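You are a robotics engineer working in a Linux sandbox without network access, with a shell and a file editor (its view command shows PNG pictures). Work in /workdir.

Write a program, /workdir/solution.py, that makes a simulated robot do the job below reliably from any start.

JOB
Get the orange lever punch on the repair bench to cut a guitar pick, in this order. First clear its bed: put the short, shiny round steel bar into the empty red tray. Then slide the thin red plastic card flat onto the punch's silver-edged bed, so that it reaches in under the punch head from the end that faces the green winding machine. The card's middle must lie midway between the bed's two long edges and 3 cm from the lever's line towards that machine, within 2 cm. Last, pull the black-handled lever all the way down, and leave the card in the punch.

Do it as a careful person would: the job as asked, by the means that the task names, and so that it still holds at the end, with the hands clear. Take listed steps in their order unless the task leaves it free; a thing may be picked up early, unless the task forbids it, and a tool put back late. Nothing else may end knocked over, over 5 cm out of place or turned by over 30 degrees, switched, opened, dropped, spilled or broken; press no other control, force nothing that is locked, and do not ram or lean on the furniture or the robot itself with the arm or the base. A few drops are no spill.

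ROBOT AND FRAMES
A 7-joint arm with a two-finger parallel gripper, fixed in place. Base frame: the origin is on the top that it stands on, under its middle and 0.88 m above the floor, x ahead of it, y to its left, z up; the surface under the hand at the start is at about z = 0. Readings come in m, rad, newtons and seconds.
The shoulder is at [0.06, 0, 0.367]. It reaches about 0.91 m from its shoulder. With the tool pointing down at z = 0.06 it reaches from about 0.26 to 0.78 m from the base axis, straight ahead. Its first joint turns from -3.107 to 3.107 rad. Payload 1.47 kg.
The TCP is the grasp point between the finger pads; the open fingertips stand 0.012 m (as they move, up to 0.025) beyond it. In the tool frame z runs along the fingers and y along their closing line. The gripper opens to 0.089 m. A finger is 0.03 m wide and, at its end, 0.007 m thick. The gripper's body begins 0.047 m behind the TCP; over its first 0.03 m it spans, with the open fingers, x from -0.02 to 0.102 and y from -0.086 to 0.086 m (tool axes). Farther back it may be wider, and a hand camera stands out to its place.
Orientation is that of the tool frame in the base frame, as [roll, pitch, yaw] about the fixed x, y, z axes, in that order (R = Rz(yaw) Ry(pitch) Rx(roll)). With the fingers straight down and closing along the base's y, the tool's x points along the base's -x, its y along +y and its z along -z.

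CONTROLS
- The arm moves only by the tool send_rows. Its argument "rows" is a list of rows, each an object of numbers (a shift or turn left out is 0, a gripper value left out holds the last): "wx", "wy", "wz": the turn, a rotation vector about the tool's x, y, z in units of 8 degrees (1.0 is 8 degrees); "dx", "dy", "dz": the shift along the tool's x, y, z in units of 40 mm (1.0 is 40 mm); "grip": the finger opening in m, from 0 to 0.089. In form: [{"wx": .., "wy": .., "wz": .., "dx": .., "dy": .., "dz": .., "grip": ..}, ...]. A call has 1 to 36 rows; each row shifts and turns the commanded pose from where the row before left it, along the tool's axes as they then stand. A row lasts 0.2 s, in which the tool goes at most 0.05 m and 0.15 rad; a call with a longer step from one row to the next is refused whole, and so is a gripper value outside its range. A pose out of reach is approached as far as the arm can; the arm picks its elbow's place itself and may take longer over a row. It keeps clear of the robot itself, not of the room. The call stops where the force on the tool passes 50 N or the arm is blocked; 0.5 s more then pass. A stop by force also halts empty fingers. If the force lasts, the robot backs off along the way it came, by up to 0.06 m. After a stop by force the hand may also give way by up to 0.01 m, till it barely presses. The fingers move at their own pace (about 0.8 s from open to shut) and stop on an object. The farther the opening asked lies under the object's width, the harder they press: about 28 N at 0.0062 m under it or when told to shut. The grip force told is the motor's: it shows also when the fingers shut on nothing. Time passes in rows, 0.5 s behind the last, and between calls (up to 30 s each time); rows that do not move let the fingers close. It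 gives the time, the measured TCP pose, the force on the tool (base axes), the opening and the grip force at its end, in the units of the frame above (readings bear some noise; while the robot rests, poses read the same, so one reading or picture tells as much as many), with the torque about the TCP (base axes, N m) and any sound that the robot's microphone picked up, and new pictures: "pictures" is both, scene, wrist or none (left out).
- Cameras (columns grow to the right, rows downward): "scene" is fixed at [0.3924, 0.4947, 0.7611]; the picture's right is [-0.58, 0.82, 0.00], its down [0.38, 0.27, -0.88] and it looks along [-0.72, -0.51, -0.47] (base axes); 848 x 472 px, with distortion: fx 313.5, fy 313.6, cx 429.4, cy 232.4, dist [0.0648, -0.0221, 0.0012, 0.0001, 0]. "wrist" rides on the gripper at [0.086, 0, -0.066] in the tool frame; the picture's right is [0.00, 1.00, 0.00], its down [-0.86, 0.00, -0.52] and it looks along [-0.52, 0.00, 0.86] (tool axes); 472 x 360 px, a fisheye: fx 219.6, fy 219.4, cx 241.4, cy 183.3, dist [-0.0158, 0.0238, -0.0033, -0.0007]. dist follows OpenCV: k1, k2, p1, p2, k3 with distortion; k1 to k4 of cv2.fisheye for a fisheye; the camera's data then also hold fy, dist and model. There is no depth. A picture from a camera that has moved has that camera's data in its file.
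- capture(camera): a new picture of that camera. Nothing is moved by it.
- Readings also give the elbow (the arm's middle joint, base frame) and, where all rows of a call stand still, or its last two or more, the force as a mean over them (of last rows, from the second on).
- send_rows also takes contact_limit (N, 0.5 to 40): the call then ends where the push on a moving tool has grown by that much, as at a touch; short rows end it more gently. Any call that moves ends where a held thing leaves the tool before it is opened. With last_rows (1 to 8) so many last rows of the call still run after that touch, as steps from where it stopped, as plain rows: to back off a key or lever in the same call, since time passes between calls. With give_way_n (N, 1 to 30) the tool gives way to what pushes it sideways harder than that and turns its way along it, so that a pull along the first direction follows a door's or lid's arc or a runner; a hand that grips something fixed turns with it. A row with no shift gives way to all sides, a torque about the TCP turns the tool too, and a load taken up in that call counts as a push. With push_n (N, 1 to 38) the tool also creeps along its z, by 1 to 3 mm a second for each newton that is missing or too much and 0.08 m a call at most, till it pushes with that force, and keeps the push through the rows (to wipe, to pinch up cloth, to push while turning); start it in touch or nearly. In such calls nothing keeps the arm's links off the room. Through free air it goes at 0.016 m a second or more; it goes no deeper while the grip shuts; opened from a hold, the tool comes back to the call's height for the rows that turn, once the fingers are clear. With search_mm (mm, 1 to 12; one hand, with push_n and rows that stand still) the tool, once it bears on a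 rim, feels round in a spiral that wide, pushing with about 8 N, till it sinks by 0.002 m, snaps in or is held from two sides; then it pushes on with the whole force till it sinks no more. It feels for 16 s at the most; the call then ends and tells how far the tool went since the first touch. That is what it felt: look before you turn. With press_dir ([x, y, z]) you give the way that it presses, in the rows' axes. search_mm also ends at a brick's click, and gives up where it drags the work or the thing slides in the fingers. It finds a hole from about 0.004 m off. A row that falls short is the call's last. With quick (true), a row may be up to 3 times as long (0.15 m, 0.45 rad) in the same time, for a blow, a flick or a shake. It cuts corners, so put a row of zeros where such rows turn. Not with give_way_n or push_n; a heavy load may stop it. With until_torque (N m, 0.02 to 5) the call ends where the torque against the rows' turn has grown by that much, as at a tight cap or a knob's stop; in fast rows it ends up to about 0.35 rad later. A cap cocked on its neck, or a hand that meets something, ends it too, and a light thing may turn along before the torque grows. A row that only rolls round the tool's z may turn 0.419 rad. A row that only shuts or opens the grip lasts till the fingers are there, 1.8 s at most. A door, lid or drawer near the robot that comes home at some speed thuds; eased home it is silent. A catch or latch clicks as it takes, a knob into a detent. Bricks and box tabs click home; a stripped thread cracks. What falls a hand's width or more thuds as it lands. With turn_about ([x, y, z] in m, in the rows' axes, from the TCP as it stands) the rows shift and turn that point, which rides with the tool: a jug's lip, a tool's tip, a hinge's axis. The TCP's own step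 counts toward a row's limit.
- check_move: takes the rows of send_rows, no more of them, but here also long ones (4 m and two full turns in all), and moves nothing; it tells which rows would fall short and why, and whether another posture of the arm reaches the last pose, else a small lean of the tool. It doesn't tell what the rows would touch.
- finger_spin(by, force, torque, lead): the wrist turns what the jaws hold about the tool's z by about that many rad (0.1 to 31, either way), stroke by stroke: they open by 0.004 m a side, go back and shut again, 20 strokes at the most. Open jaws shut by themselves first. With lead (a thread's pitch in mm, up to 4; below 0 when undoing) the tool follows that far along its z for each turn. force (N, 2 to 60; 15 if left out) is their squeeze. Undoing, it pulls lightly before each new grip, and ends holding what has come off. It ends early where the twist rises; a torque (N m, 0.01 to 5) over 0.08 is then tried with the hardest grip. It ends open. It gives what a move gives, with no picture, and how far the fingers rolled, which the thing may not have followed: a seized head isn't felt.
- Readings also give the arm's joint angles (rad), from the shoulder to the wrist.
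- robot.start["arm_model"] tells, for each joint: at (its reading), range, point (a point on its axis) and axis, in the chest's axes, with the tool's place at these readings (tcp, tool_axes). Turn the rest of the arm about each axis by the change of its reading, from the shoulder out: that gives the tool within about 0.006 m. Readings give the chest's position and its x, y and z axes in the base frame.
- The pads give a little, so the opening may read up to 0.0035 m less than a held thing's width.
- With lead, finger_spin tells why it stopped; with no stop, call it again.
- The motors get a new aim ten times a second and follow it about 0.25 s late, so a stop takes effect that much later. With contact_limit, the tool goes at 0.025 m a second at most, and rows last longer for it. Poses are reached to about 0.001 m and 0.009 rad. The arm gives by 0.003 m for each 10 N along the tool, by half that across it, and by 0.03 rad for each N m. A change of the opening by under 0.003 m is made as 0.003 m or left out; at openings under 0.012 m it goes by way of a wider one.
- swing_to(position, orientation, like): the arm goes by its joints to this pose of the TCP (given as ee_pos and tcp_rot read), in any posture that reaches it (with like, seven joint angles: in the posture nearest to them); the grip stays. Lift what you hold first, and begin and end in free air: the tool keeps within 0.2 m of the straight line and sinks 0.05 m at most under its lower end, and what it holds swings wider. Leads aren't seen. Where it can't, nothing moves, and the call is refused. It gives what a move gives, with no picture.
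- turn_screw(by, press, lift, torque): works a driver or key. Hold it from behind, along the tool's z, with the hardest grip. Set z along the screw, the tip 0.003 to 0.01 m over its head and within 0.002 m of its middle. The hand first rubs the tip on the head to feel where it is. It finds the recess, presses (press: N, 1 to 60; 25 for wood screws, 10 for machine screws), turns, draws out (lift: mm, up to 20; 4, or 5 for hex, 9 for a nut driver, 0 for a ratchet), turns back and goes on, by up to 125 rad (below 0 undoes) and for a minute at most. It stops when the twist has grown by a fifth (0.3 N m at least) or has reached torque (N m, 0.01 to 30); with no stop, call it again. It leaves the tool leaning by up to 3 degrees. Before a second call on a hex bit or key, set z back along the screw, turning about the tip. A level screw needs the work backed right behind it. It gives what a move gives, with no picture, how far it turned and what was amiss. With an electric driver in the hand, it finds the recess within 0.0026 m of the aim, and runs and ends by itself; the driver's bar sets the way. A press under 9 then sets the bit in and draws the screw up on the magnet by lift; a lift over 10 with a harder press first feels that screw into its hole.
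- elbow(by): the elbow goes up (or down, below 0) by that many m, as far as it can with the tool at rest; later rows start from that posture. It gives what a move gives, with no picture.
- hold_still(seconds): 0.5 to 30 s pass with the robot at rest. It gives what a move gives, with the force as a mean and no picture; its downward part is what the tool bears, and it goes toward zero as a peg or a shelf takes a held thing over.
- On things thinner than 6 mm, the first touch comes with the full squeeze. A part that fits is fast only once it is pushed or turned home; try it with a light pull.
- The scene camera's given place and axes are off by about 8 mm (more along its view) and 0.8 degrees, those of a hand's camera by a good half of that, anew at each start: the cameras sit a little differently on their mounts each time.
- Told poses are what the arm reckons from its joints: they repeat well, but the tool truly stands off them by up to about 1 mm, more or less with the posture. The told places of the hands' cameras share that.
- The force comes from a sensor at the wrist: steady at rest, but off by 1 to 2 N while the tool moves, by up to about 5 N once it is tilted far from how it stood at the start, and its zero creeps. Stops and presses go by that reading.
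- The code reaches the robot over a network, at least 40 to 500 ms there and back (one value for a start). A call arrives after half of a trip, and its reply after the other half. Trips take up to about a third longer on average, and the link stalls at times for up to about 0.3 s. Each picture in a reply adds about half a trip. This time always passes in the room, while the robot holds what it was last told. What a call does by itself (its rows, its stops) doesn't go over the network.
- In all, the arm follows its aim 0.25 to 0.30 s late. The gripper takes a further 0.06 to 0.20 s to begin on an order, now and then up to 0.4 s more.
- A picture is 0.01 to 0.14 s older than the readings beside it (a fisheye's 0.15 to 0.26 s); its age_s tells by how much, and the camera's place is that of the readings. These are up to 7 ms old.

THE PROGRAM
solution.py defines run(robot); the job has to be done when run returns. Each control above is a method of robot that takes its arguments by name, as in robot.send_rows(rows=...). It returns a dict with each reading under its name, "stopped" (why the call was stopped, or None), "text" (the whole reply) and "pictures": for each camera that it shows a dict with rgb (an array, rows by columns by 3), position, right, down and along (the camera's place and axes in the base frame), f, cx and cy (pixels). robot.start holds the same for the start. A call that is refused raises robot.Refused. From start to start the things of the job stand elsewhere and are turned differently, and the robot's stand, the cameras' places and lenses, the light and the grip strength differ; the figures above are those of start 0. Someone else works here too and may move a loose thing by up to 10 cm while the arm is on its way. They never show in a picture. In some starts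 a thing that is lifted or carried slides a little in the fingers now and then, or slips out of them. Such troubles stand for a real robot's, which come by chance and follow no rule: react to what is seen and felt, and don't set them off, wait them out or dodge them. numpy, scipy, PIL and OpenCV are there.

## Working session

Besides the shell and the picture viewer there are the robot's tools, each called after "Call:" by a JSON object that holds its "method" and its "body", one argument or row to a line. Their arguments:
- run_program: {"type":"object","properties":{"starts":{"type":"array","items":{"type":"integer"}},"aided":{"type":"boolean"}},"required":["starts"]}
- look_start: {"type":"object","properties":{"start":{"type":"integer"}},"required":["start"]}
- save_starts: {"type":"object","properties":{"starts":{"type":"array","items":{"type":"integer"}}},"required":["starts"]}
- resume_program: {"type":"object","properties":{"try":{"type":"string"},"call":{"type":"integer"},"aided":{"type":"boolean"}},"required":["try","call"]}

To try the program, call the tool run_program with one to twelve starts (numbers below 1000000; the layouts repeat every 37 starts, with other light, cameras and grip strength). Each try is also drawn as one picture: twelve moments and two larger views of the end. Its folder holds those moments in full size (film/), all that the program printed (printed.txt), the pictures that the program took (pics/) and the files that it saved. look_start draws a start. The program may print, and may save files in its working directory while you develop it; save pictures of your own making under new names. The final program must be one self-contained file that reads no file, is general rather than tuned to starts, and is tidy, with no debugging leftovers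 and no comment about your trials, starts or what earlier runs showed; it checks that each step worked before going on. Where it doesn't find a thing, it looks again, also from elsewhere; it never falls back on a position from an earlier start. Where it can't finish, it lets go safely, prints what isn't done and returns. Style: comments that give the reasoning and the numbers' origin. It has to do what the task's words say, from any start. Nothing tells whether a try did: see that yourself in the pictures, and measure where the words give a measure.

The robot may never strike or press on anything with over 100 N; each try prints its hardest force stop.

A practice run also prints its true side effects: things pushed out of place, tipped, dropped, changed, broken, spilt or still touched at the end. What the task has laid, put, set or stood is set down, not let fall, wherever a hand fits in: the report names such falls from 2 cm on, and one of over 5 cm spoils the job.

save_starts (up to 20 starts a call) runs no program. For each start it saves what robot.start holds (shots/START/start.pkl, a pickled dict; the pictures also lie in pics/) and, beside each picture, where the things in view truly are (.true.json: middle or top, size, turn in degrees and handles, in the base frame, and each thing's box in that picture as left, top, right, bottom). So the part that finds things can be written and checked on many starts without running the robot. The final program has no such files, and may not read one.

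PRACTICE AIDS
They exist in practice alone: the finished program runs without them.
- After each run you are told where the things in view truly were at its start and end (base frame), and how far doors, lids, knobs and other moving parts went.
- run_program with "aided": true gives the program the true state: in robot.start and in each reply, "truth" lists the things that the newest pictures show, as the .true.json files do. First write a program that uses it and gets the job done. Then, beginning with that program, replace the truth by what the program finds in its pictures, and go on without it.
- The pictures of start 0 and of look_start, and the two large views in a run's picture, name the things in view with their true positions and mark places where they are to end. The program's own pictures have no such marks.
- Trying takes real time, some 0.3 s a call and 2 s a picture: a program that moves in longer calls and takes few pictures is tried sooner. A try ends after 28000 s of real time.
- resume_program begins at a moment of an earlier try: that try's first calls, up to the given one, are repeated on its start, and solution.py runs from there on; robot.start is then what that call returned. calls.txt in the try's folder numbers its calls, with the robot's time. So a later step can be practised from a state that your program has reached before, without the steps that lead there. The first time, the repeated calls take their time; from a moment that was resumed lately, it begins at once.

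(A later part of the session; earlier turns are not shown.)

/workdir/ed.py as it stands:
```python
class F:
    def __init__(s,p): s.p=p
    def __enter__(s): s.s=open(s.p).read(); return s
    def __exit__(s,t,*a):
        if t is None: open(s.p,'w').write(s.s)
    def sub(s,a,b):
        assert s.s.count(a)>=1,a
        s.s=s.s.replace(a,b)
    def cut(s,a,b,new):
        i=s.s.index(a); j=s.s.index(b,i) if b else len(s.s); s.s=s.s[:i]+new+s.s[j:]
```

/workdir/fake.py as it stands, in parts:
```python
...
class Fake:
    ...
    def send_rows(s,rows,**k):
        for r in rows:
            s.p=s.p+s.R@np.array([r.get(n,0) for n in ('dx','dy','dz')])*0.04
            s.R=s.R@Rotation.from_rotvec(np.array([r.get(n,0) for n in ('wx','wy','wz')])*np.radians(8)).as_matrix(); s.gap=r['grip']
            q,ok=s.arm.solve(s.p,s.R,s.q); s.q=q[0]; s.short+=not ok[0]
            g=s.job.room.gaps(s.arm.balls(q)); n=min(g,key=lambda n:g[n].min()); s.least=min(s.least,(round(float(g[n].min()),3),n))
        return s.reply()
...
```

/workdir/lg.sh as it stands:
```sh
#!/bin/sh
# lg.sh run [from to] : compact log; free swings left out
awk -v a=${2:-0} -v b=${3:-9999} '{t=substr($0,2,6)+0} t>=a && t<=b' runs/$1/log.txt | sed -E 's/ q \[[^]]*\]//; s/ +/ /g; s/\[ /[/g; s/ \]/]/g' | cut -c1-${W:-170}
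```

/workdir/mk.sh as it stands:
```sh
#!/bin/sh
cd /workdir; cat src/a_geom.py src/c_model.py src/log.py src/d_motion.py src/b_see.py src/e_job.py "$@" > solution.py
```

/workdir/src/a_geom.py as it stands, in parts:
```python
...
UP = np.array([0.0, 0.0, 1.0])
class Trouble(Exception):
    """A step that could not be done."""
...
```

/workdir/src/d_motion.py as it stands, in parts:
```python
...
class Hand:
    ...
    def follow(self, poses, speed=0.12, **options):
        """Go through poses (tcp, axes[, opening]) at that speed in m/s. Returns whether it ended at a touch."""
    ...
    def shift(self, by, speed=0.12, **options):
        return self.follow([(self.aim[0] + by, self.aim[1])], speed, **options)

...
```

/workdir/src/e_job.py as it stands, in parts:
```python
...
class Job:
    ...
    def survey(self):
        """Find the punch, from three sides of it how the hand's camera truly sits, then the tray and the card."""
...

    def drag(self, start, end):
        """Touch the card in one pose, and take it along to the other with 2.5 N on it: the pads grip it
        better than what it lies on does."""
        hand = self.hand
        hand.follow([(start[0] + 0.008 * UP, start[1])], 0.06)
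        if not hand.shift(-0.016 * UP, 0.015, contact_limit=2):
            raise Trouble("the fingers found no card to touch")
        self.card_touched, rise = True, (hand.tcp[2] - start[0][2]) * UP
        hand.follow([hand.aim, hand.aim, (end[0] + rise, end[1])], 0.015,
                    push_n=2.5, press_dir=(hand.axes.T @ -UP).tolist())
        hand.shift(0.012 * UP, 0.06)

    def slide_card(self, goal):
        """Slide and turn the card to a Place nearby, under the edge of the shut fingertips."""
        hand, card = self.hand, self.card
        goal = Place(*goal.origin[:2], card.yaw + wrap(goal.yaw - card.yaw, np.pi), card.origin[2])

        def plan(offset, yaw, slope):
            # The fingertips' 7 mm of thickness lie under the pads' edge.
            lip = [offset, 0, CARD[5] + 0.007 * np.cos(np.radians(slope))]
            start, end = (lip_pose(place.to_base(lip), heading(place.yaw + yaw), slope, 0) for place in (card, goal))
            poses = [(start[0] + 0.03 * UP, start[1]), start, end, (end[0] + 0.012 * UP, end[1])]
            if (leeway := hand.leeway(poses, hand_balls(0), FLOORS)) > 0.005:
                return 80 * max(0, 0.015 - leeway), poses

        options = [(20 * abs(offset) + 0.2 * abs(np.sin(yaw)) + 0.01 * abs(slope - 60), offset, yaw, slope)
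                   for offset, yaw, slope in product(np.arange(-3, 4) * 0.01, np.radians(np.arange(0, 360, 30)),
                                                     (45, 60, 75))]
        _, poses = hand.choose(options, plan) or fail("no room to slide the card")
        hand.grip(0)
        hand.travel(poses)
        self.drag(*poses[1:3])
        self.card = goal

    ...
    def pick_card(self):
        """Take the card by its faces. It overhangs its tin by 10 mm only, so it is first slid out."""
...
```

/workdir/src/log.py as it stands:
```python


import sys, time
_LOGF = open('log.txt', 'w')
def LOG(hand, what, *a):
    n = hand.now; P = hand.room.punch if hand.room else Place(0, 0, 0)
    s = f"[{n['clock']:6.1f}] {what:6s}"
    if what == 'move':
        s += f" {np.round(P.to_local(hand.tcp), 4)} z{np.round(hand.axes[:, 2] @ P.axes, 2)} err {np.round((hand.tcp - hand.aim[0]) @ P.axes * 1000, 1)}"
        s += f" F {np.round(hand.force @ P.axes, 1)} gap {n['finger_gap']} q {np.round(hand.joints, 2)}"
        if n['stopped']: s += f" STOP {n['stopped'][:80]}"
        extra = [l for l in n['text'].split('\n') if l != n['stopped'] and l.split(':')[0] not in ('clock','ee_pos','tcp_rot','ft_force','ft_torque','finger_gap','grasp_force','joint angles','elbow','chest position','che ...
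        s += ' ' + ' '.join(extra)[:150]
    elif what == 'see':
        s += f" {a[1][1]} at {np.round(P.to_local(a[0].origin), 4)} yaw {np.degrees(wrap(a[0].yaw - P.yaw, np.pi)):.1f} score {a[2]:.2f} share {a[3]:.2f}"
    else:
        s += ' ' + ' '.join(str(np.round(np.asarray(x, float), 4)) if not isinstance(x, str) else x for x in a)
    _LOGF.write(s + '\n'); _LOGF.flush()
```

View /workdir/v/a.png

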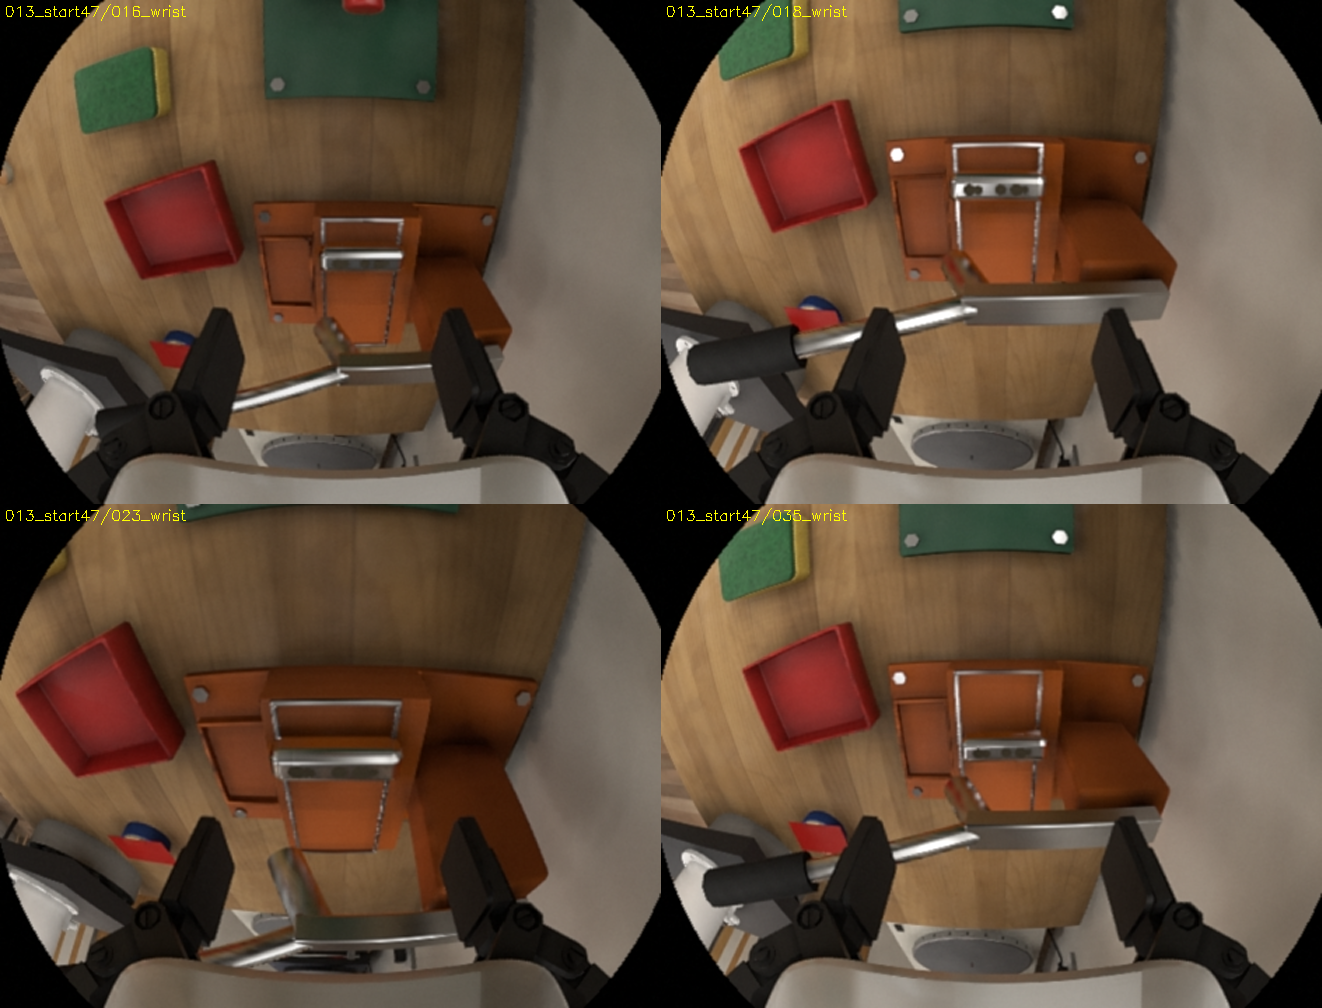

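```bash
cd /workdir && cat > src/t4.py <<'EOF'

def run(robot):
    def show(r, tag):
        t = [x for x in r.get("truth", []) if "bar" in x["name"]]
        print(tag, r.get("clock"), r.get("finger_gap"), r.get("ee_pos"), r.get("ft_force"), t[:1])
    show(robot.capture(camera="wrist"), "cap")
    for g in (0.080, 0.076, 0.073, 0.070, 0.066, 0.062):
        show(robot.send_rows(rows=[{"grip": g}], pictures="wrist"), g)
EOF
./mk.sh src/t4.py
```

```text
(no output)
```

Call:
{"method": "resume_program", "body": {
  "try": "013_start47",
  "call": 19,
  "aided": true
}}

```text
start 47: the program ran to its end; ended at 48 s after 7 calls; force stops 0; side effects: slide bar is still touched; picture: runs/014_start47/film.png
truly, at the start (base frame, m): steel tone bar middle [0.285, -0.44, 0.053], turned -90.0 degrees; reject tray middle [0.299, -0.252, 0.015], turned 100.0 degrees; celluloid blank middle [0.1, -0.2, 0.022], turned -90.0 degrees; pick punch bed top [0.266, -0.44, 0.04], turned 180.0 degrees; pick punch lever middle [0.24, -0.385, 0.155], turned to -0.0 degrees (shut 0.0, open 27.0); vinyl record middle [-0.24, -0.44, 0.394], turned -90.0 degrees; empty record sleeve middle [-0.24, -0.44, 0.392], turned -90.0 degrees
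truly, at the end (base frame, m): steel tone bar middle [0.255, -0.445, 0.052], turned -87.0 degrees; reject tray middle [0.299, -0.252, 0.015], turned 100.0 degrees; celluloid blank middle [0.1, -0.2, 0.022], turned -90.0 degrees; pick punch bed top [0.266, -0.44, 0.04], turned 180.0 degrees; pick punch lever middle [0.24, -0.385, 0.155], turned to -0.0 degrees (shut 0.0, open 27.0); pickup winder crank middle [0.478, -0.43, 0.122], turned to 0.0 degrees (shut 0.0, open 360.0); pickup winder zero button middle [0.55, -0.387, 0.058], slid to -0.0 (shut 0.0, open 0.003); sponge middle [0.44, -0.22, 0.016]; guitar polish tin middle [0.1, -0.2, 0.011], turned -90.0 degrees; pickup bobbin middle [0.618, -0.42, 0.1], turned to -0.0 degrees (shut 0.0, open 360.0)
truly, parts that move: pick punch lever turns from 0 (shut) to 27 (open) degrees: -0 at the start, -0 to -0 on the way, -0 at the end; pickup winder crank turns from 0 (shut) to 360 (open) degrees: 0 at the start, 0 to 0 on the way, 0 at the end; pickup winder zero button slides from 0 (shut) to 3 (open) mm: -0 at the start, -0 to -0 on the way, -0 at the end; pickup bobbin turns from 0 (shut) to 360 (open) degrees: -0 at the start, -0 to -0 on the way, -0 at the end
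cap None None None None [{'name': 'steel tone bar', 'centre': [0.256, -0.447, 0.052], 'size': [0.07, 0.022, 0.02], 'yaw': -87.0, 'tilt': 3, 'foot_top_z': [0.04, 0.064]}]
0.08 39.7 0.0796 [0.2844, -0.4411, 0.066] [0.4, -0.7, 0.2] [{'name': 'steel tone bar', 'centre': [0.256, -0.447, 0.052], 'size': [0.07, 0.022, 0.02], 'yaw': -87.0, 'tilt': 3, 'foot_top_z': [0.04, 0.064]}]
0.076 41.4 0.0757 [0.2844, -0.4412, 0.066] [0.4, -0.8, 0.2] [{'name': 'steel tone bar', 'centre': [0.255, -0.445, 0.052], 'size': [0.07, 0.022, 0.02], 'yaw': -86.0, 'tilt': 3, 'foot_top_z': [0.04, 0.064]}]
0.073 43.1 0.0732 [0.2846, -0.442, 0.0664] [0.2, -2.9, 0.7] [{'name': 'steel tone bar', 'centre': [0.255, -0.445, 0.052], 'size': [0.07, 0.022, 0.02], 'yaw': -86.0, 'tilt': 3, 'foot_top_z': [0.04, 0.064]}]
0.07 44.7 0.0712 [0.2846, -0.4429, 0.0668] [0.3, -4.8, 0.3] [{'name': 'steel tone bar', 'centre': [0.255, -0.445, 0.052], 'size': [0.07, 0.022, 0.02], 'yaw': -86.0, 'tilt': 3, 'foot_top_z': [0.04, 0.064]}]
0.066 46.1 0.0672 [0.2849, -0.4445, 0.068] [0.8, -7.3, 0.7] [{'name': 'steel tone bar', 'centre': [0.255, -0.445, 0.052], 'size': [0.07, 0.022, 0.02], 'yaw': -86.0, 'tilt': 3, 'foot_top_z': [0.04, 0.064]}]
0.062 47.9 0.064 [0.2846, -0.446, 0.0691] [0.6, -9.8, 1.1] [{'name': 'steel tone bar', 'centre': [0.255, -0.445, 0.052], 'size': [0.07, 0.022, 0.02], 'yaw': -87.0, 'tilt': 3, 'foot_top_z': [0.04, 0.064]}]
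```

```bash
cd /workdir && sed -n 15,32p runs/013_start38/calls.txt | tr '\n' ';'; echo; ./lg.sh 013_start38 28 46; for r in runs/01[23]*; do echo $r $(grep -m1 "choose bar_gras" $r/log.txt | cut -c26-) "|" $(grep -B2 -m1 "choose bar_rest" $r/log.txt | grep -o "gap [0-9.]*") "|" $(grep -m1 "choose bar_rest" $r/log.txt | cut -c26-); done; cat runs/011_start3/printed.txt
```

```text
15 30.8 s swing_to;16 30.9 s capture;17 34.2 s send_rows;18 35.7 s send_rows;19 36.8 s send_rows;20 38.4 s send_rows;21 45.8 s swing_to;22 47.4 s swing_to;23 49.0 s swing_to;24 52.2 s send_rows;25 54.6 s send_rows;26 55.5 s send_rows;27 57.1 s send_rows;28 59.1 s swing_to;29 60.6 s swing_to;30 62.1 s swing_to;31 63.6 s swing_to;32 65.3 s send_rows;
[28.6] move [0.0262 -0.0002 0.2] z[0. 0. -1.] err [0.2 -0.2 -0.] F [-0. -0.2 0.4] gap 0.0868 
[28.6] route 0.0 3.0
[29.8] move [0.072 -0.0007 0.162] z[-0.13 0.01 -0.99] err [-0.4 0.1 -0.5] F [0. 0.3 -0.2] gap 0.0868 
[30.8] move [0.0577 -0.0225 0.1246] z[-0.21 -0. -0.98] err [0.3 -0.5 0.2] F [-0.4 -0.2 0.1] gap 0.0868 
[30.8] see 0.034 at [0.0145 -0.0116 0.004] yaw 77.0 score 0.53 share 0.56
[30.8] see 0.034 at [0.0423 -0.0217 0.04] yaw 80.1 score 0.80 share 0.77
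[34.2] move [0.0447 -0.0227 0.0658] z[-0.21 -0. -0.98] err [-0.2 -0.5 0.1] F [-0.1 -0.1 0.3] gap 0.0868 
[35.7] move [0.0449 -0.0227 0.066] z[-0.21 -0. -0.98] err [-0. -0.5 0.3] F [0. 0. 0.3] gap 0.0736 
[36.8] move [0.045 -0.0227 0.0663] z[-0.21 -0. -0.98] err [0.1 -0.5 0.6] F [-0.2 0.5 1.6] gap 0.0736 
[38.4] move [0.0592 -0.0218 0.0955] z[-0.21 -0. -0.98] err [-0.3 0.4 -0.2] F [-0.1 -0.3 -0.3] gap 0.0736 
[38.4] choose bar_rest 2.3662 3.4034 0.0 0.0 0.0 0.0
[38.4] route 0.3636 67.0
[45.8] move [0.0734 -0.0062 0.1627] z[-0.15 -0.04 -0.99] err [0.3 0.4 -0.2] F [0.3 -0.1 -0.4] gap 0.0723 
runs/012_start1 1.0716 1.0 0.2094 0.0 0.0 0.2094 -1.0 | gap 0.0736 gap 0.0736 | 2.3497 3.1416 0.0 0.0 0.0 0.0
runs/012_start21 2.529 0.0 0.7854 -0.02 0.12 -0.5585 1.0 | gap 0.0221 gap 0.0221 | 1.1541 1.5708 -0.2 0.0 0.0 0.0
runs/012_start35 0.3281 0.0 0.0 0.0 0.0 0.0 -1.0 | gap 0.0221 gap 0.0221 | 3.4747 4.1888 -0.4 0.0 0.0 1.0
runs/012_start4 0.7424 0.0 0.2618 -0.02 0.0 0.0 1.0 | gap 0.0221 gap 0.0221 | 0.1689 3.1416 0.0 0.0 0.0 0.0
runs/013_start37 1.0759 0.0 -0.5236 0.01 0.0 0.2094 -1.0 | gap 0.022 gap 0.022 | 1.6824 6.0214 0.0 0.0 0.0 0.0
runs/013_start38 1.2271 1.0 0.2094 0.0 0.0 0.2094 -1.0 | gap 0.0736 gap 0.0736 | 2.3662 3.4034 0.0 0.0 0.0 0.0
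runs/013_start39 1.2201 1.0 0.2094 0.0 0.0 0.2094 -1.0 | gap 0.0733 gap 0.0733 | 1.6288 0.0 0.0 0.0 0.0 0.0
runs/013_start40 1.4365 0.0 0.7854 0.02 0.0 0.2094 -1.0 | gap 0.0221 gap 0.0221 | 0.2946 3.1416 0.0 0.0 0.0 0.0
runs/013_start41 0.6185 0.0 0.2618 -0.01 0.0 0.0 1.0 | gap 0.022 gap 0.022 | 0.1636 3.1416 0.0 0.0 0.0 0.0
runs/013_start42 0.7497 0.0 0.2618 -0.02 0.0 0.0 1.0 | gap 0.0218 gap 0.0218 | 2.5542 1.5708 0.0 -0.018 0.0 0.0
runs/013_start43 2.24 1.0 -0.2094 0.0 0.0 0.5585 1.0 | gap 0.0735 gap 0.0735 | 0.8418 0.0 -0.2 0.0 0.0 0.0
runs/013_start44 0.6462 1.0 0.0 0.0 0.0 0.0 -1.0 | gap 0.0699 gap 0.0699 | 1.7833 2.8798 -0.2 0.0 0.0 0.0
runs/013_start45 0.7917 1.0 0.0 0.0 0.0 0.0 -1.0 | gap 0.0701 gap 0.0701 | 1.9389 0.0 0.8 0.0 0.018 0.0
runs/013_start46 1.389 0.0 -0.7854 0.02 0.0 0.2094 -1.0 | gap 0.0221 gap 0.0221 | 0.2087 3.1416 0.0 0.0 0.0 0.0
runs/013_start47 0.7616 1.0 0.0 0.0 0.0 0.2094 -1.0 | |
runs/013_start48 0.8355 0.0 0.7854 0.02 0.0 0.0 -1.0 | gap 0.022 gap 0.022 | 1.9433 1.309 0.4 0.0 0.0 1.0
putting the bar into the tray: the tray is nowhere to be seen
sliding the card into the punch: a pose is out of reach
sliding the card into the punch: a pose is out of reach
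sliding the card into the punch: no clear way for the arm
sliding the card into the punch: no clear way for the arm
pulling the lever: stopped in row 16: the held thing left the tool; the commanded pose is now the measured one
pulling the lever: stopped in row 16: the held thing left the tool; the commanded pose is now the measured one
pulling the lever: stopped in row 16: the held thing left the tool; the commanded pose is now the measured one
Done.
```

```bash
cd /workdir && ./lg.sh 013_start39 | grep -A45 -m1 "see 0.043 at.*" | grep -v "^.*route" | head -0; ./lg.sh 013_start39 70 135 | grep -E "see 0.043.*0.021\]|TROUBLE|STOP|F \[.* [2-9]\.[0-9]\]|depth|miss" | cut -c1-140
```

```text
[70.7] see 0.043 at [-0.1407 0.241 0.021] yaw 89.8 score 0.95 share 0.97
[74.6] move [-0.1407 0.2457 0.0525] z[0. 0.74 -0.67] err [-0. -0.1 8.6] F [1.2 1.5 2.7] gap 0.0221 STOP stopped in row 5: the force on the t
[77.2] move [-0.1408 0.2237 0.0522] z[0. 0.74 -0.67] err [0. -0.1 -0.3] F [0.9 1.1 2.2] gap 0.0221 
[79.4] see 0.043 at [-0.1398 0.2331 0.021] yaw 89.8 score 0.95 share 0.94
[83.4] move [-0.1401 0.2385 0.0522] z[0. 0.74 -0.67] err [-0.3 0.6 8.3] F [1. 1.4 2.7] gap 0.0221 STOP stopped in row 5: the force on the to
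[85.4] move [-0.1405 0.2231 0.0523] z[0. 0.74 -0.67] err [0.3 -0.7 0.1] F [1. 1.1 2.5] gap 0.0221 
[87.3] see 0.043 at [-0.14 0.2307 0.021] yaw 89.7 score 0.95 share 0.98
[91.3] move [-0.14 0.2353 0.0523] z[0. 0.74 -0.67] err [-0.1 -0.2 8.4] F [1.3 1.4 2.8] gap 0.0221 STOP stopped in row 5: the force on the to
[95.0] see 0.043 at [-0.1399 0.2293 0.021] yaw 89.7 score 0.95 share 0.98
[99.0] move [-0.14 0.2346 0.0521] z[0. 0.74 -0.67] err [-0.1 0.5 8.2] F [1.5 1.5 3.9] gap 0.0216 STOP stopped in row 5: the force on the too
[100.9] move [-0.1414 0.2235 0.0525] z[0.01 0.74 -0.67] err [-0.6 -0.3 0.4] F [1.4 1.4 2.1] gap 0.0221 
[101.9] TROUBLE the card does not slide
[104.4] see 0.043 at [-0.1407 0.2254 0.021] yaw 89.8 score 0.95 share 0.97
[108.3] move [-0.1411 0.23 0.0523] z[0. 0.74 -0.67] err [-0.3 -0.2 8.4] F [1.1 1.9 4.] gap 0.0216 STOP stopped in row 5: the force on the to
[110.0] move [-0.1405 0.2242 0.0523] z[0. 0.74 -0.67] err [0.3 0.4 0.] F [1.1 1.1 2.1] gap 0.0221 
[111.9] see 0.043 at [-0.1401 0.2248 0.021] yaw 89.5 score 0.95 share 0.93
[115.7] move [-0.1402 0.2289 0.0522] z[0.01 0.74 -0.67] err [-0.1 -0.7 8.3] F [1.2 1.6 3.1] gap 0.0221 STOP stopped in row 5: the force on t
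[119.2] see 0.043 at [-0.1406 0.2236 0.021] yaw 89.7 score 0.95 share 0.95
[125.7] move [-0.1407 0.1854 0.0492] z[0.01 0.95 -0.32] err [0.1 0.8 0.7] F [1.7 1.8 4.8] gap 0.0013 
[126.5] move [-0.1408 0.1854 0.0492] z[0.01 0.95 -0.32] err [-0. 0.8 0.7] F [1.9 1.9 4.8] gap 0.0013 
```

```bash
cd /workdir && for r in 012_start1 013_start39 013_start43 013_start44 013_start45; do echo $r $(./lg.sh $r | sed -n '/choose bar_rest/,/unmoved/p' | grep -o "gap [0-9.]*" | cut -c5- | tr '\n' ' '); done
cat > src/t4.py <<'EOF'

def run(robot):
    def show(r, tag):
        t = [x for x in r.get("truth", []) if "bar" in x["name"]]
        R = Rotation.from_euler("xyz", r["tcp_rot"]).as_matrix()
        print(tag, r.get("clock"), r.get("finger_gap"), r.get("grasp_force"), [(np.round((np.array(x["centre"]) - r["ee_pos"]) @ R, 4), x["yaw"], x.get("tilt")) for x in t], r["stopped"])
    show(robot.send_rows(rows=[{}], pictures="wrist"), "start")
    for k in range(4):
        robot.hold_still(seconds=5)
        show(robot.send_rows(rows=[{}], pictures="wrist"), "still")
    for k in range(5):
        show(robot.send_rows(rows=[{"dz": -0.3}] * 4 + [{"dz": 0.3}] * 4, pictures="wrist"), "moved")
EOF
./mk.sh src/t4.py
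```

```text
012_start1 0.0736 0.0736 0.0736 0.0736 0.0736 0.0736
013_start39 0.0733 0.0733 0.0733 0.0733 0.0733 0.0723 0.0723
013_start43 0.0735 0.0735 0.0735 0.0735
013_start44 0.0699 0.0699 0.0699 0.0699 0.0699
013_start45 0.0701 0.0701
```

Call:
{"method": "resume_program", "body": {
  "try": "013_start38",
  "call": 20,
  "aided": true
}}

```text
start 38: the program ran to its end; ended at 77 s after 14 calls; force stops 0; side effects: slide bar is still touched; picture: runs/015_start38/film.png
truly, at the start (base frame, m): steel tone bar middle [0.286, -0.461, 0.052], turned 80.0 degrees; reject tray middle [0.214, -0.199, 0.015], turned -180.0 degrees; celluloid blank middle [0.1, -0.2, 0.022], turned -90.0 degrees; pick punch bed top [0.266, -0.44, 0.04], turned 180.0 degrees; pick punch lever middle [0.24, -0.385, 0.155], turned to -0.0 degrees (shut 0.0, open 27.0); pickup winder crank middle [0.478, -0.43, 0.122], turned to 0.0 degrees (shut 0.0, open 360.0)
truly, at the end (base frame, m): steel tone bar middle [0.301, -0.464, 0.08], turned 84.0 degrees; reject tray middle [0.214, -0.199, 0.015], turned -180.0 degrees; celluloid blank middle [0.1, -0.2, 0.022], turned -90.0 degrees; pick punch bed top [0.266, -0.44, 0.04], turned 180.0 degrees; pick punch lever middle [0.24, -0.385, 0.155], turned to -0.0 degrees (shut 0.0, open 27.0); pickup winder crank middle [0.478, -0.43, 0.122], turned to 0.0 degrees (shut 0.0, open 360.0); sponge middle [0.44, -0.22, 0.016]; pickup bobbin middle [0.618, -0.42, 0.1], turned to -0.0 degrees (shut 0.0, open 360.0); guitar polish tin middle [0.1, -0.2, 0.011], turned -90.0 degrees
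truly, parts that move: pick punch lever turns from 0 (shut) to 27 (open) degrees: -0 at the start, -0 to -0 on the way, -0 at the end; pickup winder crank turns from 0 (shut) to 360 (open) degrees: 0 at the start, 0 to 0 on the way, 0 at the end; pickup bobbin turns from 0 (shut) to 360 (open) degrees: -0 at the start, -0 to -0 on the way, -0 at the end
start 39.3 0.0736 25.7 [(array([ 0.005 , -0.0002,  0.0129]), 81.0, 4)] None
still 45.9 0.0736 24.8 [(array([ 0.0049, -0.0001,  0.0128]), 81.0, 4)] None
still 52.4 0.0736 25.2 [(array([ 0.0049, -0.0001,  0.0128]), 81.0, 4)] None
still 59.0 0.0736 25.0 [(array([ 0.0049, -0.0001,  0.0128]), 81.0, 4)] None
still 65.5 0.0736 24.7 [(array([ 0.0049, -0.0001,  0.0128]), 81.0, 4)] None
moved 67.8 0.0723 26.8 [(array([ 0.0064, -0.    ,  0.0137]), 84.0, 2)] None
moved 70.2 0.0723 27.2 [(array([ 0.006 , -0.0004,  0.0146]), 84.0, 2)] None
moved 72.5 0.0723 27.9 [(array([ 0.0063, -0.    ,  0.0142]), 84.0, 2)] None
moved 74.8 0.0723 28.0 [(array([ 0.0062, -0.0007,  0.0142]), 84.0, 2)] None
moved 77.2 0.0723 27.3 [(array([ 0.0066, -0.0002,  0.0145]), 84.0, 2)] None
```

```bash
cd /workdir && cat > src/t4.py <<'EOF'

def run(robot):
    def show(r, tag):
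        t = [x for x in r.get("truth", []) if "bar" in x["name"]]
        R = Rotation.from_euler("xyz", r["tcp_rot"]).as_matrix()
        print(tag, r.get("clock"), r.get("finger_gap"), r.get("grasp_force"), [(np.round((np.array(x["centre"]) - r["ee_pos"]) @ R, 4), x["yaw"], x.get("tilt")) for x in t], r["stopped"])
        return r["stopped"]
    show(robot.send_rows(rows=[{}], pictures="wrist"), "start")
    for k in range(6):
        if show(robot.send_rows(rows=[{"dz": -0.3}] * 4 + [{"dz": 0.3}] * 4, pictures="wrist"), "moved"): break
EOF
./mk.sh src/t4.py
```

```text
(no output)
```

Call:
{"method": "resume_program", "body": {
  "try": "013_start38",
  "call": 24,
  "aided": true
}}

```text
start 38: the program ran to its end; ended at 58 s after 3 calls; force stops 0; side effects: none; picture: runs/016_start38/film.png
truly, at the start (base frame, m): steel tone bar middle [0.286, -0.461, 0.052], turned 80.0 degrees; reject tray middle [0.214, -0.199, 0.015], turned -180.0 degrees; celluloid blank middle [0.1, -0.2, 0.022], turned -90.0 degrees; pick punch bed top [0.266, -0.44, 0.04], turned 180.0 degrees; pick punch lever middle [0.24, -0.385, 0.155], turned to -0.0 degrees (shut 0.0, open 27.0); pickup winder crank middle [0.478, -0.43, 0.122], turned to 0.0 degrees (shut 0.0, open 360.0)
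truly, at the end (base frame, m): steel tone bar middle [0.355, -0.43, 0.01], turned 174.0 degrees; reject tray middle [0.214, -0.199, 0.015], turned -180.0 degrees; pick punch bed top [0.266, -0.44, 0.04], turned 180.0 degrees; pick punch lever middle [0.24, -0.385, 0.155], turned to -0.0 degrees (shut 0.0, open 27.0); pickup winder crank middle [0.478, -0.43, 0.122], turned to 0.0 degrees (shut 0.0, open 360.0); pickup winder zero button middle [0.55, -0.387, 0.058], slid to -0.0 (shut 0.0, open 0.003); pickup bobbin middle [0.618, -0.42, 0.1], turned to -0.0 degrees (shut 0.0, open 360.0); sponge middle [0.44, -0.22, 0.016]; guitar tuner middle [0.7, -0.25, 0.019], turned 180.0 degrees; guitar tuner power switch middle [0.718, -0.229, 0.039], turned to -0.0 degrees (shut 0.0, open 24.0)
truly, parts that move: pick punch lever turns from 0 (shut) to 27 (open) degrees: -0 at the start, -0 to -0 on the way, -0 at the end; pickup winder crank turns from 0 (shut) to 360 (open) degrees: 0 at the start, 0 to 0 on the way, 0 at the end; pickup bobbin turns from 0 (shut) to 360 (open) degrees: -0 at the start, -0 to -0 on the way, -0 at the end; guitar tuner power switch turns from 0 (shut) to 24 (open) degrees: -0 at the start, -0 to -0 on the way, -0 at the end; pickup winder zero button slides from 0 (shut) to 3 (open) mm: -0 at the start, -0 to -0 on the way, -0 at the end
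start 52.8 0.0736 25.7 [(array([ 0.006 , -0.0002,  0.0123]), -69.0, 36)] None
moved 55.2 0.0736 24.8 [(array([ 0.0059, -0.0001,  0.0123]), -69.0, 36)] None
moved 57.8 0.0284 2.1 [(array([0.1604, 0.153 , 0.1945]), 171.0, 178)] stopped in row 8: the held thing left the tool; the commanded pose is now the measured one
```

```bash
cd /workdir && grep -l -i "left the tool" runs/*/printed.txt runs/*/log.txt; for r in runs/00[4-9]*; do echo "== $r $(wc -l < $r/printed.txt)"; grep -i -E "left the tool|slip|missed" $r/printed.txt | cut -c1-200 | head -3; done; for r in runs/01[23]*; do echo $r $(./lg.sh ${r#runs/} | sed -n '/choose bar_rest/,/unmoved/p' | grep -o "gap [0-9.]*" | cut -c5- | uniq | tr '\n' ' '); done
```

```text
runs/006_start4/printed.txt
runs/011_start3/printed.txt
runs/013_start38/printed.txt
runs/016_start38/printed.txt
runs/011_start3/log.txt
runs/013_start38/log.txt
== runs/004_start4 27
== runs/005_start4 60
== runs/006_start4 39
[  22.1] swing  tcp(local) [0.2114 0.2722 0.1426] err [ 13.6 -86.4   7. ] 0.026 F [2.2, 4.6, -0.4] gap 0.0 gf 21.7 q [-0.42  0.38  0.04  2.08 -0.06  1.   -0.12] dq 0.16 STOP the held thing left the to
[  60.2] follow tcp(local) [-0.1403  0.1814  0.0864] err [ -0.3   3.4 -43.9] 0.070 F [0.7, 0.3, -0.2] gap 0.0 gf 21.9 q [-1.36  0.84 -0.14  1.88  0.14  1.64  1.52] STOP stopped in row 3: the held thin
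== runs/007_start4 37
== runs/007_start5 36
== runs/008_start5 52
== runs/009_start4 94
runs/012_start1 0.0736
runs/012_start21 0.0221
runs/012_start35 0.0221
runs/012_start4 0.0221
runs/013_start37 0.022
runs/013_start38 0.0723 0.0043 0.0 0.0795 0.0376 0.0799 0.038 0.0799 0.0383 0.0795 0.0376 0.0799 0.038 0.0805 0.0383 0.0795 0.038 0.0799 0.038 0.0795 0.0376
runs/013_start39 0.0733 0.0723
runs/013_start40 0.0221
runs/013_start41 0.022
runs/013_start42 0.0218
runs/013_start43 0.0735
runs/013_start44 0.0699
runs/013_start45 0.0701
runs/013_start46 0.0221
runs/013_start47
runs/013_start48 0.022
```

```bash
cd /workdir && cut -c1-190 runs/006_start4/printed.txt | sed -n 5,39p; cut -c1-150 runs/005_start4/printed.txt | sed -n 8,20p
```

```text
    truth reject tray [0.184 0.362 0.015] 82.0 tilt 0 [0.0, 0.03]
    truth celluloid blank [-0.14   0.24   0.022] -90.0 tilt 0 [0.021, 0.022]
    truth lever -0.0
    truth guitar polish tin [-0.14   0.24   0.011] -90.0 tilt 0 [0.0, 0.021]
clr [('bed block', np.float64(0.004181837137528965)), ('column', np.float64(0.010357260220984047)), ('lever arm', np.float64(0.021320976231472204))]
[  10.6] follow tcp(local) [ 0.0661 -0.0048  0.1274] err [ 0.  -0.6  0.2] 0.003 F [0.2, 0.2, 0.0] gap 0.04 gf 0.1 q [-0.86  0.59 -0.14  1.82 -0.18  1.   -0.62]
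[  13.7] follow tcp(local) [0.046  0.     0.0704] err [-0.8 -0.6 -0.2] 0.004 F [0.1, -0.3, 0.3] gap 0.04 gf 0.1 q [-0.88  0.68 -0.15  1.88 -0.19  0.85 -0.61]
[  15.1] grip   tcp(local) [0.0462 0.     0.0706] F [0.2, -0.5, 0.3] gap 0.0221 gf 28.2 q [-0.87  0.68 -0.15  1.88 -0.19  0.85 -0.61]
[  19.1] follow tcp(local) [1.065e-01 1.000e-04 1.702e-01] err [-0.3 -0.5 -0.4] 0.004 F [0.2, -0.3, -0.7] gap 0.0221 gf 27.2 q [-0.83  0.57 -0.09  1.7  -0.18  1.15 -0.58]
    truth steel tone bar [0.093 0.003 0.147] -14.0 tilt 3 [0.135, 0.158]
[  22.1] swing  tcp(local) [0.2114 0.2722 0.1426] err [ 13.6 -86.4   7. ] 0.026 F [2.2, 4.6, -0.4] gap 0.0 gf 21.7 q [-0.42  0.38  0.04  2.08 -0.06  1.   -0.12] dq 0.16 STOP the held thing l
[  24.2] follow tcp(local) [0.1964 0.3455 0.0509] err [ -1.4 -13.1   0.3] 0.016 F [0.3, -0.4, 0.1] gap 0.0 gf 21.4 q [-0.31  0.52  0.06  2.22 -0.05  0.73  0.05]
[  26.2] follow tcp(local) [0.1977 0.3451 0.0321] err [ -0.1 -13.5   6.5] 0.016 F [0.4, -0.3, 0.6] gap 0.0 gf 21.8 q [-0.31  0.58  0.06  2.2  -0.05  0.69  0.05] STOP stopped in row 5: the fo
    truth steel tone bar [0.19  0.192 0.011] -8.0 tilt 90 [0.0, 0.022]
    truth reject tray [0.186 0.364 0.015] 83.0 tilt 0 [0.0, 0.03]
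[  28.9] grip   tcp(local) [0.1973 0.3447 0.0324] F [0.6, 0.3, 1.6] gap 0.0352 gf 0.0 q [-0.31  0.58  0.06  2.2  -0.05  0.69  0.05]
[  30.7] follow tcp(local) [0.197  0.359  0.1556] err [-0.8  0.4  0. ] 0.005 F [-0.2, -0.3, 0.3] gap 0.0347 gf 0.0 q [-0.3   0.26  0.09  2.22 -0.02  1.    0.04]
    truth reject tray [0.189 0.376 0.015] 83.0 tilt 0 [0.0, 0.03]
[  33.4] grip   tcp(local) [0.1973 0.3586 0.1555] F [0.1, -0.2, -0.1] gap 0.0221 gf 0.1 q [-0.3   0.26  0.09  2.22 -0.02  1.    0.04]
[  36.6] swing  tcp(local) [0.1597 0.258  0.2262] err [ 0.5 -0.4 -0.2] 0.003 F [0.1, -0.2, -0.1] gap 0.0221 gf 0.1 q [-0.58  0.25  0.1   2.01 -0.04  1.38  0.49] dq 0.03
[  38.3] swing  tcp(local) [0.0833 0.1798 0.3116] err [-0.2 -0.1 -0.2] 0.002 F [0.4, -0.3, 0.0] gap 0.0221 gf 0.0 q [-0.87  0.24  0.13  1.8  -0.06  1.76  0.93] dq 0.05
[  40.1] swing  tcp(local) [-0.1513  0.2505  0.2878] err [-0.4 -0.3 -0.3] 0.004 F [0.7, 0.2, 0.0] gap 0.0221 gf 0.0 q [-1.05  0.3  -0.15  2.17 -0.16  2.02  1.59] dq 0.03
[  41.7] swing  tcp(local) [-0.1616  0.2104  0.1092] err [-0.2 -0.1 -0.6] 0.004 F [0.6, 0.4, -0.2] gap 0.0221 gf 0.2 q [-1.34  0.68 -0.19  2.08  0.12  1.56  1.74] dq 0.05
[  42.9] swing  tcp(local) [-0.1399  0.154   0.1017] err [ 0.1  0.1 -0.3] 0.005 F [0.9, 0.7, 0.0] gap 0.0221 gf 0.1 q [-1.36  0.72 -0.14  1.93  0.14  1.56  1.55] dq 0.03
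[  45.8] follow tcp(local) [-0.1399  0.1689  0.0418] err [ 0.1  0.  -0.2] 0.006 F [0.7, 0.0, -0.3] gap 0.0221 gf 0.1 q [-1.35  0.85 -0.13  1.93  0.16  1.42  1.52]
[  47.4] follow tcp(local) [-0.1396  0.1678  0.0322] err [ 0.4 -1.1 10.2] 0.008 F [1.0, 0.0, 1.1] gap 0.0221 gf 0.0 q [-1.35  0.87 -0.13  1.92  0.17  1.4   1.52] STOP stopped in row 4: the f
[  48.4] follow tcp(local) [-0.1403  0.1689  0.0325] err [-0.3  0.   0.5] 0.008 F [0.5, -0.5, 1.9] gap 0.0221 gf 0.0 q [-1.35  0.87 -0.14  1.92  0.16  1.41  1.52]
[  50.0] follow tcp(local) [-0.1404  0.1895  0.0328] err [-0.4  0.6  0.8] 0.006 F [0.7, 0.0, -0.1] gap 0.0221 gf 0.1 q [-1.34  0.84 -0.14  2.    0.17  1.36  1.52]
[  53.7] follow tcp(local) [-0.1404  0.1871  0.0591] err [-0.4  0.4  0.9] 0.007 F [0.6, 0.3, -0.3] gap 0.0221 gf 0.1 q [-1.36  0.95 -0.14  1.82  0.16  1.65  1.52]
    truth celluloid blank [-0.14   0.246  0.029] -90.0 tilt 18 [0.016, 0.043]
[  56.5] follow tcp(local) [-0.1402  0.1844  0.0481] err [-0.2  0.5  0.6] 0.008 F [0.8, 0.5, -0.1] gap 0.0012 gf 23.3 q [-1.36  0.99 -0.14  1.79  0.16  1.64  1.52]
[  57.5] grip   tcp(local) [-0.1402  0.1844  0.0482] F [1.0, 0.5, -0.1] gap 0.0012 gf 23.4 q [-1.36  0.99 -0.14  1.79  0.16  1.64  1.52]
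    truth celluloid blank [-0.14   0.247  0.029] -90.0 tilt 17 [0.016, 0.042]
[  60.2] follow tcp(local) [-0.1403  0.1814  0.0864] err [ -0.3   3.4 -43.9] 0.070 F [0.7, 0.3, -0.2] gap 0.0 gf 21.9 q [-1.36  0.84 -0.14  1.88  0.14  1.64  1.52] STOP stopped in row 3: the
    truth celluloid blank [-0.141  0.263  0.022] -88.0 tilt 1 [0.021, 0.023]
    truth lever -0.0
    truth guitar polish tin [-0.14   0.24   0.011] [0.066, 0.066, 0.021] -90.0 tilt 0 [0.0, 0.021]
clr [('bed block', np.float64(0.004181837137528965)), ('column', np.float64(0.010357260220984047)), ('lever arm', np.float64(0.021320976231472204))]
[  11.3] follow tcp(local) [ 0.0663 -0.0051  0.1274] err [ 0.2 -0.9  0.2] 0.002 F [0.3, -0.3, -0.1] gap 0.04 gf 0.1 q [-0.9   0.59 -0.09  1.81 -0.21  
    truth steel tone bar [0.033 0.004 0.05 ] [0.07, 0.022, 0.02] -14.0 tilt 0 [0.04, 0.06]
    truth reject tray [0.184 0.362 0.015] [0.13, 0.1, 0.03] 82.0 tilt 0 [0.0, 0.03]
    truth celluloid blank [-0.14   0.24   0.022] [0.086, 0.055, 0.001] -90.0 tilt 0 [0.021, 0.022]
    truth lever -0.0
    truth guitar polish tin [-0.14   0.24   0.011] [0.066, 0.066, 0.021] -90.0 tilt 0 [0.0, 0.021]
[  14.6] follow tcp(local) [0.0458 0.0002 0.0708] err [-1.  -0.4  0.2] 0.002 F [0.2, -0.2, 0.0] gap 0.04 gf 0.0 q [-0.92  0.67 -0.1   1.88 -0.22  0.85
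[  16.0] grip   tcp(local) [0.0463 0.0006 0.0707] F [0.1, -0.4, 0.2] gap 0.0221 gf 27.6 q [-0.91  0.67 -0.11  1.88 -0.22  0.86 -0.59] mean force: [0.1
    truth steel tone bar [0.033 0.004 0.05 ] [0.07, 0.022, 0.02] -14.0 tilt 0 [0.04, 0.06]
    truth reject tray [0.184 0.362 0.015] [0.13, 0.1, 0.03] 82.0 tilt 0 [0.0, 0.03]
```

```bash
cd /workdir && python - <<'EOF'
from ed import F
with F('src/e_job.py') as f:
    f.cut('''    def drag(self, start, end):''','''    def slide_card(''','''    def drag(self, start, end):
        """Touch the card in one pose, and take it along to the other with 3 N on it: the pads grip it
        better than what it lies on does. The force sensor's zero changes with the hand's tilt."""
        hand = self.hand
        hand.follow([(start[0] + 0.008 * UP, start[1])], 0.06)
        push = max(1.0, 3.0 + hand.force[2])
        if not hand.shift(-0.016 * UP, 0.015, contact_limit=2):
            raise Trouble("the fingers found no card to touch")
        self.card_touched, rise = True, (hand.tcp[2] - start[0][2]) * UP
        hand.follow([hand.aim, hand.aim, (end[0] + rise, end[1])], 0.02,
                    push_n=push, press_dir=(hand.axes.T @ -UP).tolist())
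        hand.shift(0.012 * UP, 0.06)

''')
EOF
cat > src/t5.py <<'EOF'

def run(robot):
    job = Job(robot); hand = job.hand
    job.survey(); job.pick_card()
    def show(r, tag):
        t = [x for x in r.get("truth", []) if "blank" in x["name"]]
        R = Rotation.from_euler("xyz", r["tcp_rot"]).as_matrix()
        print(tag, r.get("clock"), r.get("finger_gap"), [(np.round((np.array(x["centre"]) - r["ee_pos"]) @ R * 1000).astype(int).tolist(), x["yaw"], x.get("tilt")) for x in t], (r["stopped"] or "")[:50])
        return r["stopped"]
    show(robot.send_rows(rows=[{}], pictures="wrist"), "start")
    d = hand.axes.T @ UP * 0.6
    row = lambda s: dict(dx=s*d[0], dy=s*d[1], dz=s*d[2])
    for k in range(7):
        if show(robot.send_rows(rows=([row(1)] * 4 + [row(-1)] * 4) * 2, pictures="wrist"), f"{0.384*(k+1):.1f}m"): break
EOF
./mk.sh src/t5.py
```

```text
(no output)
```

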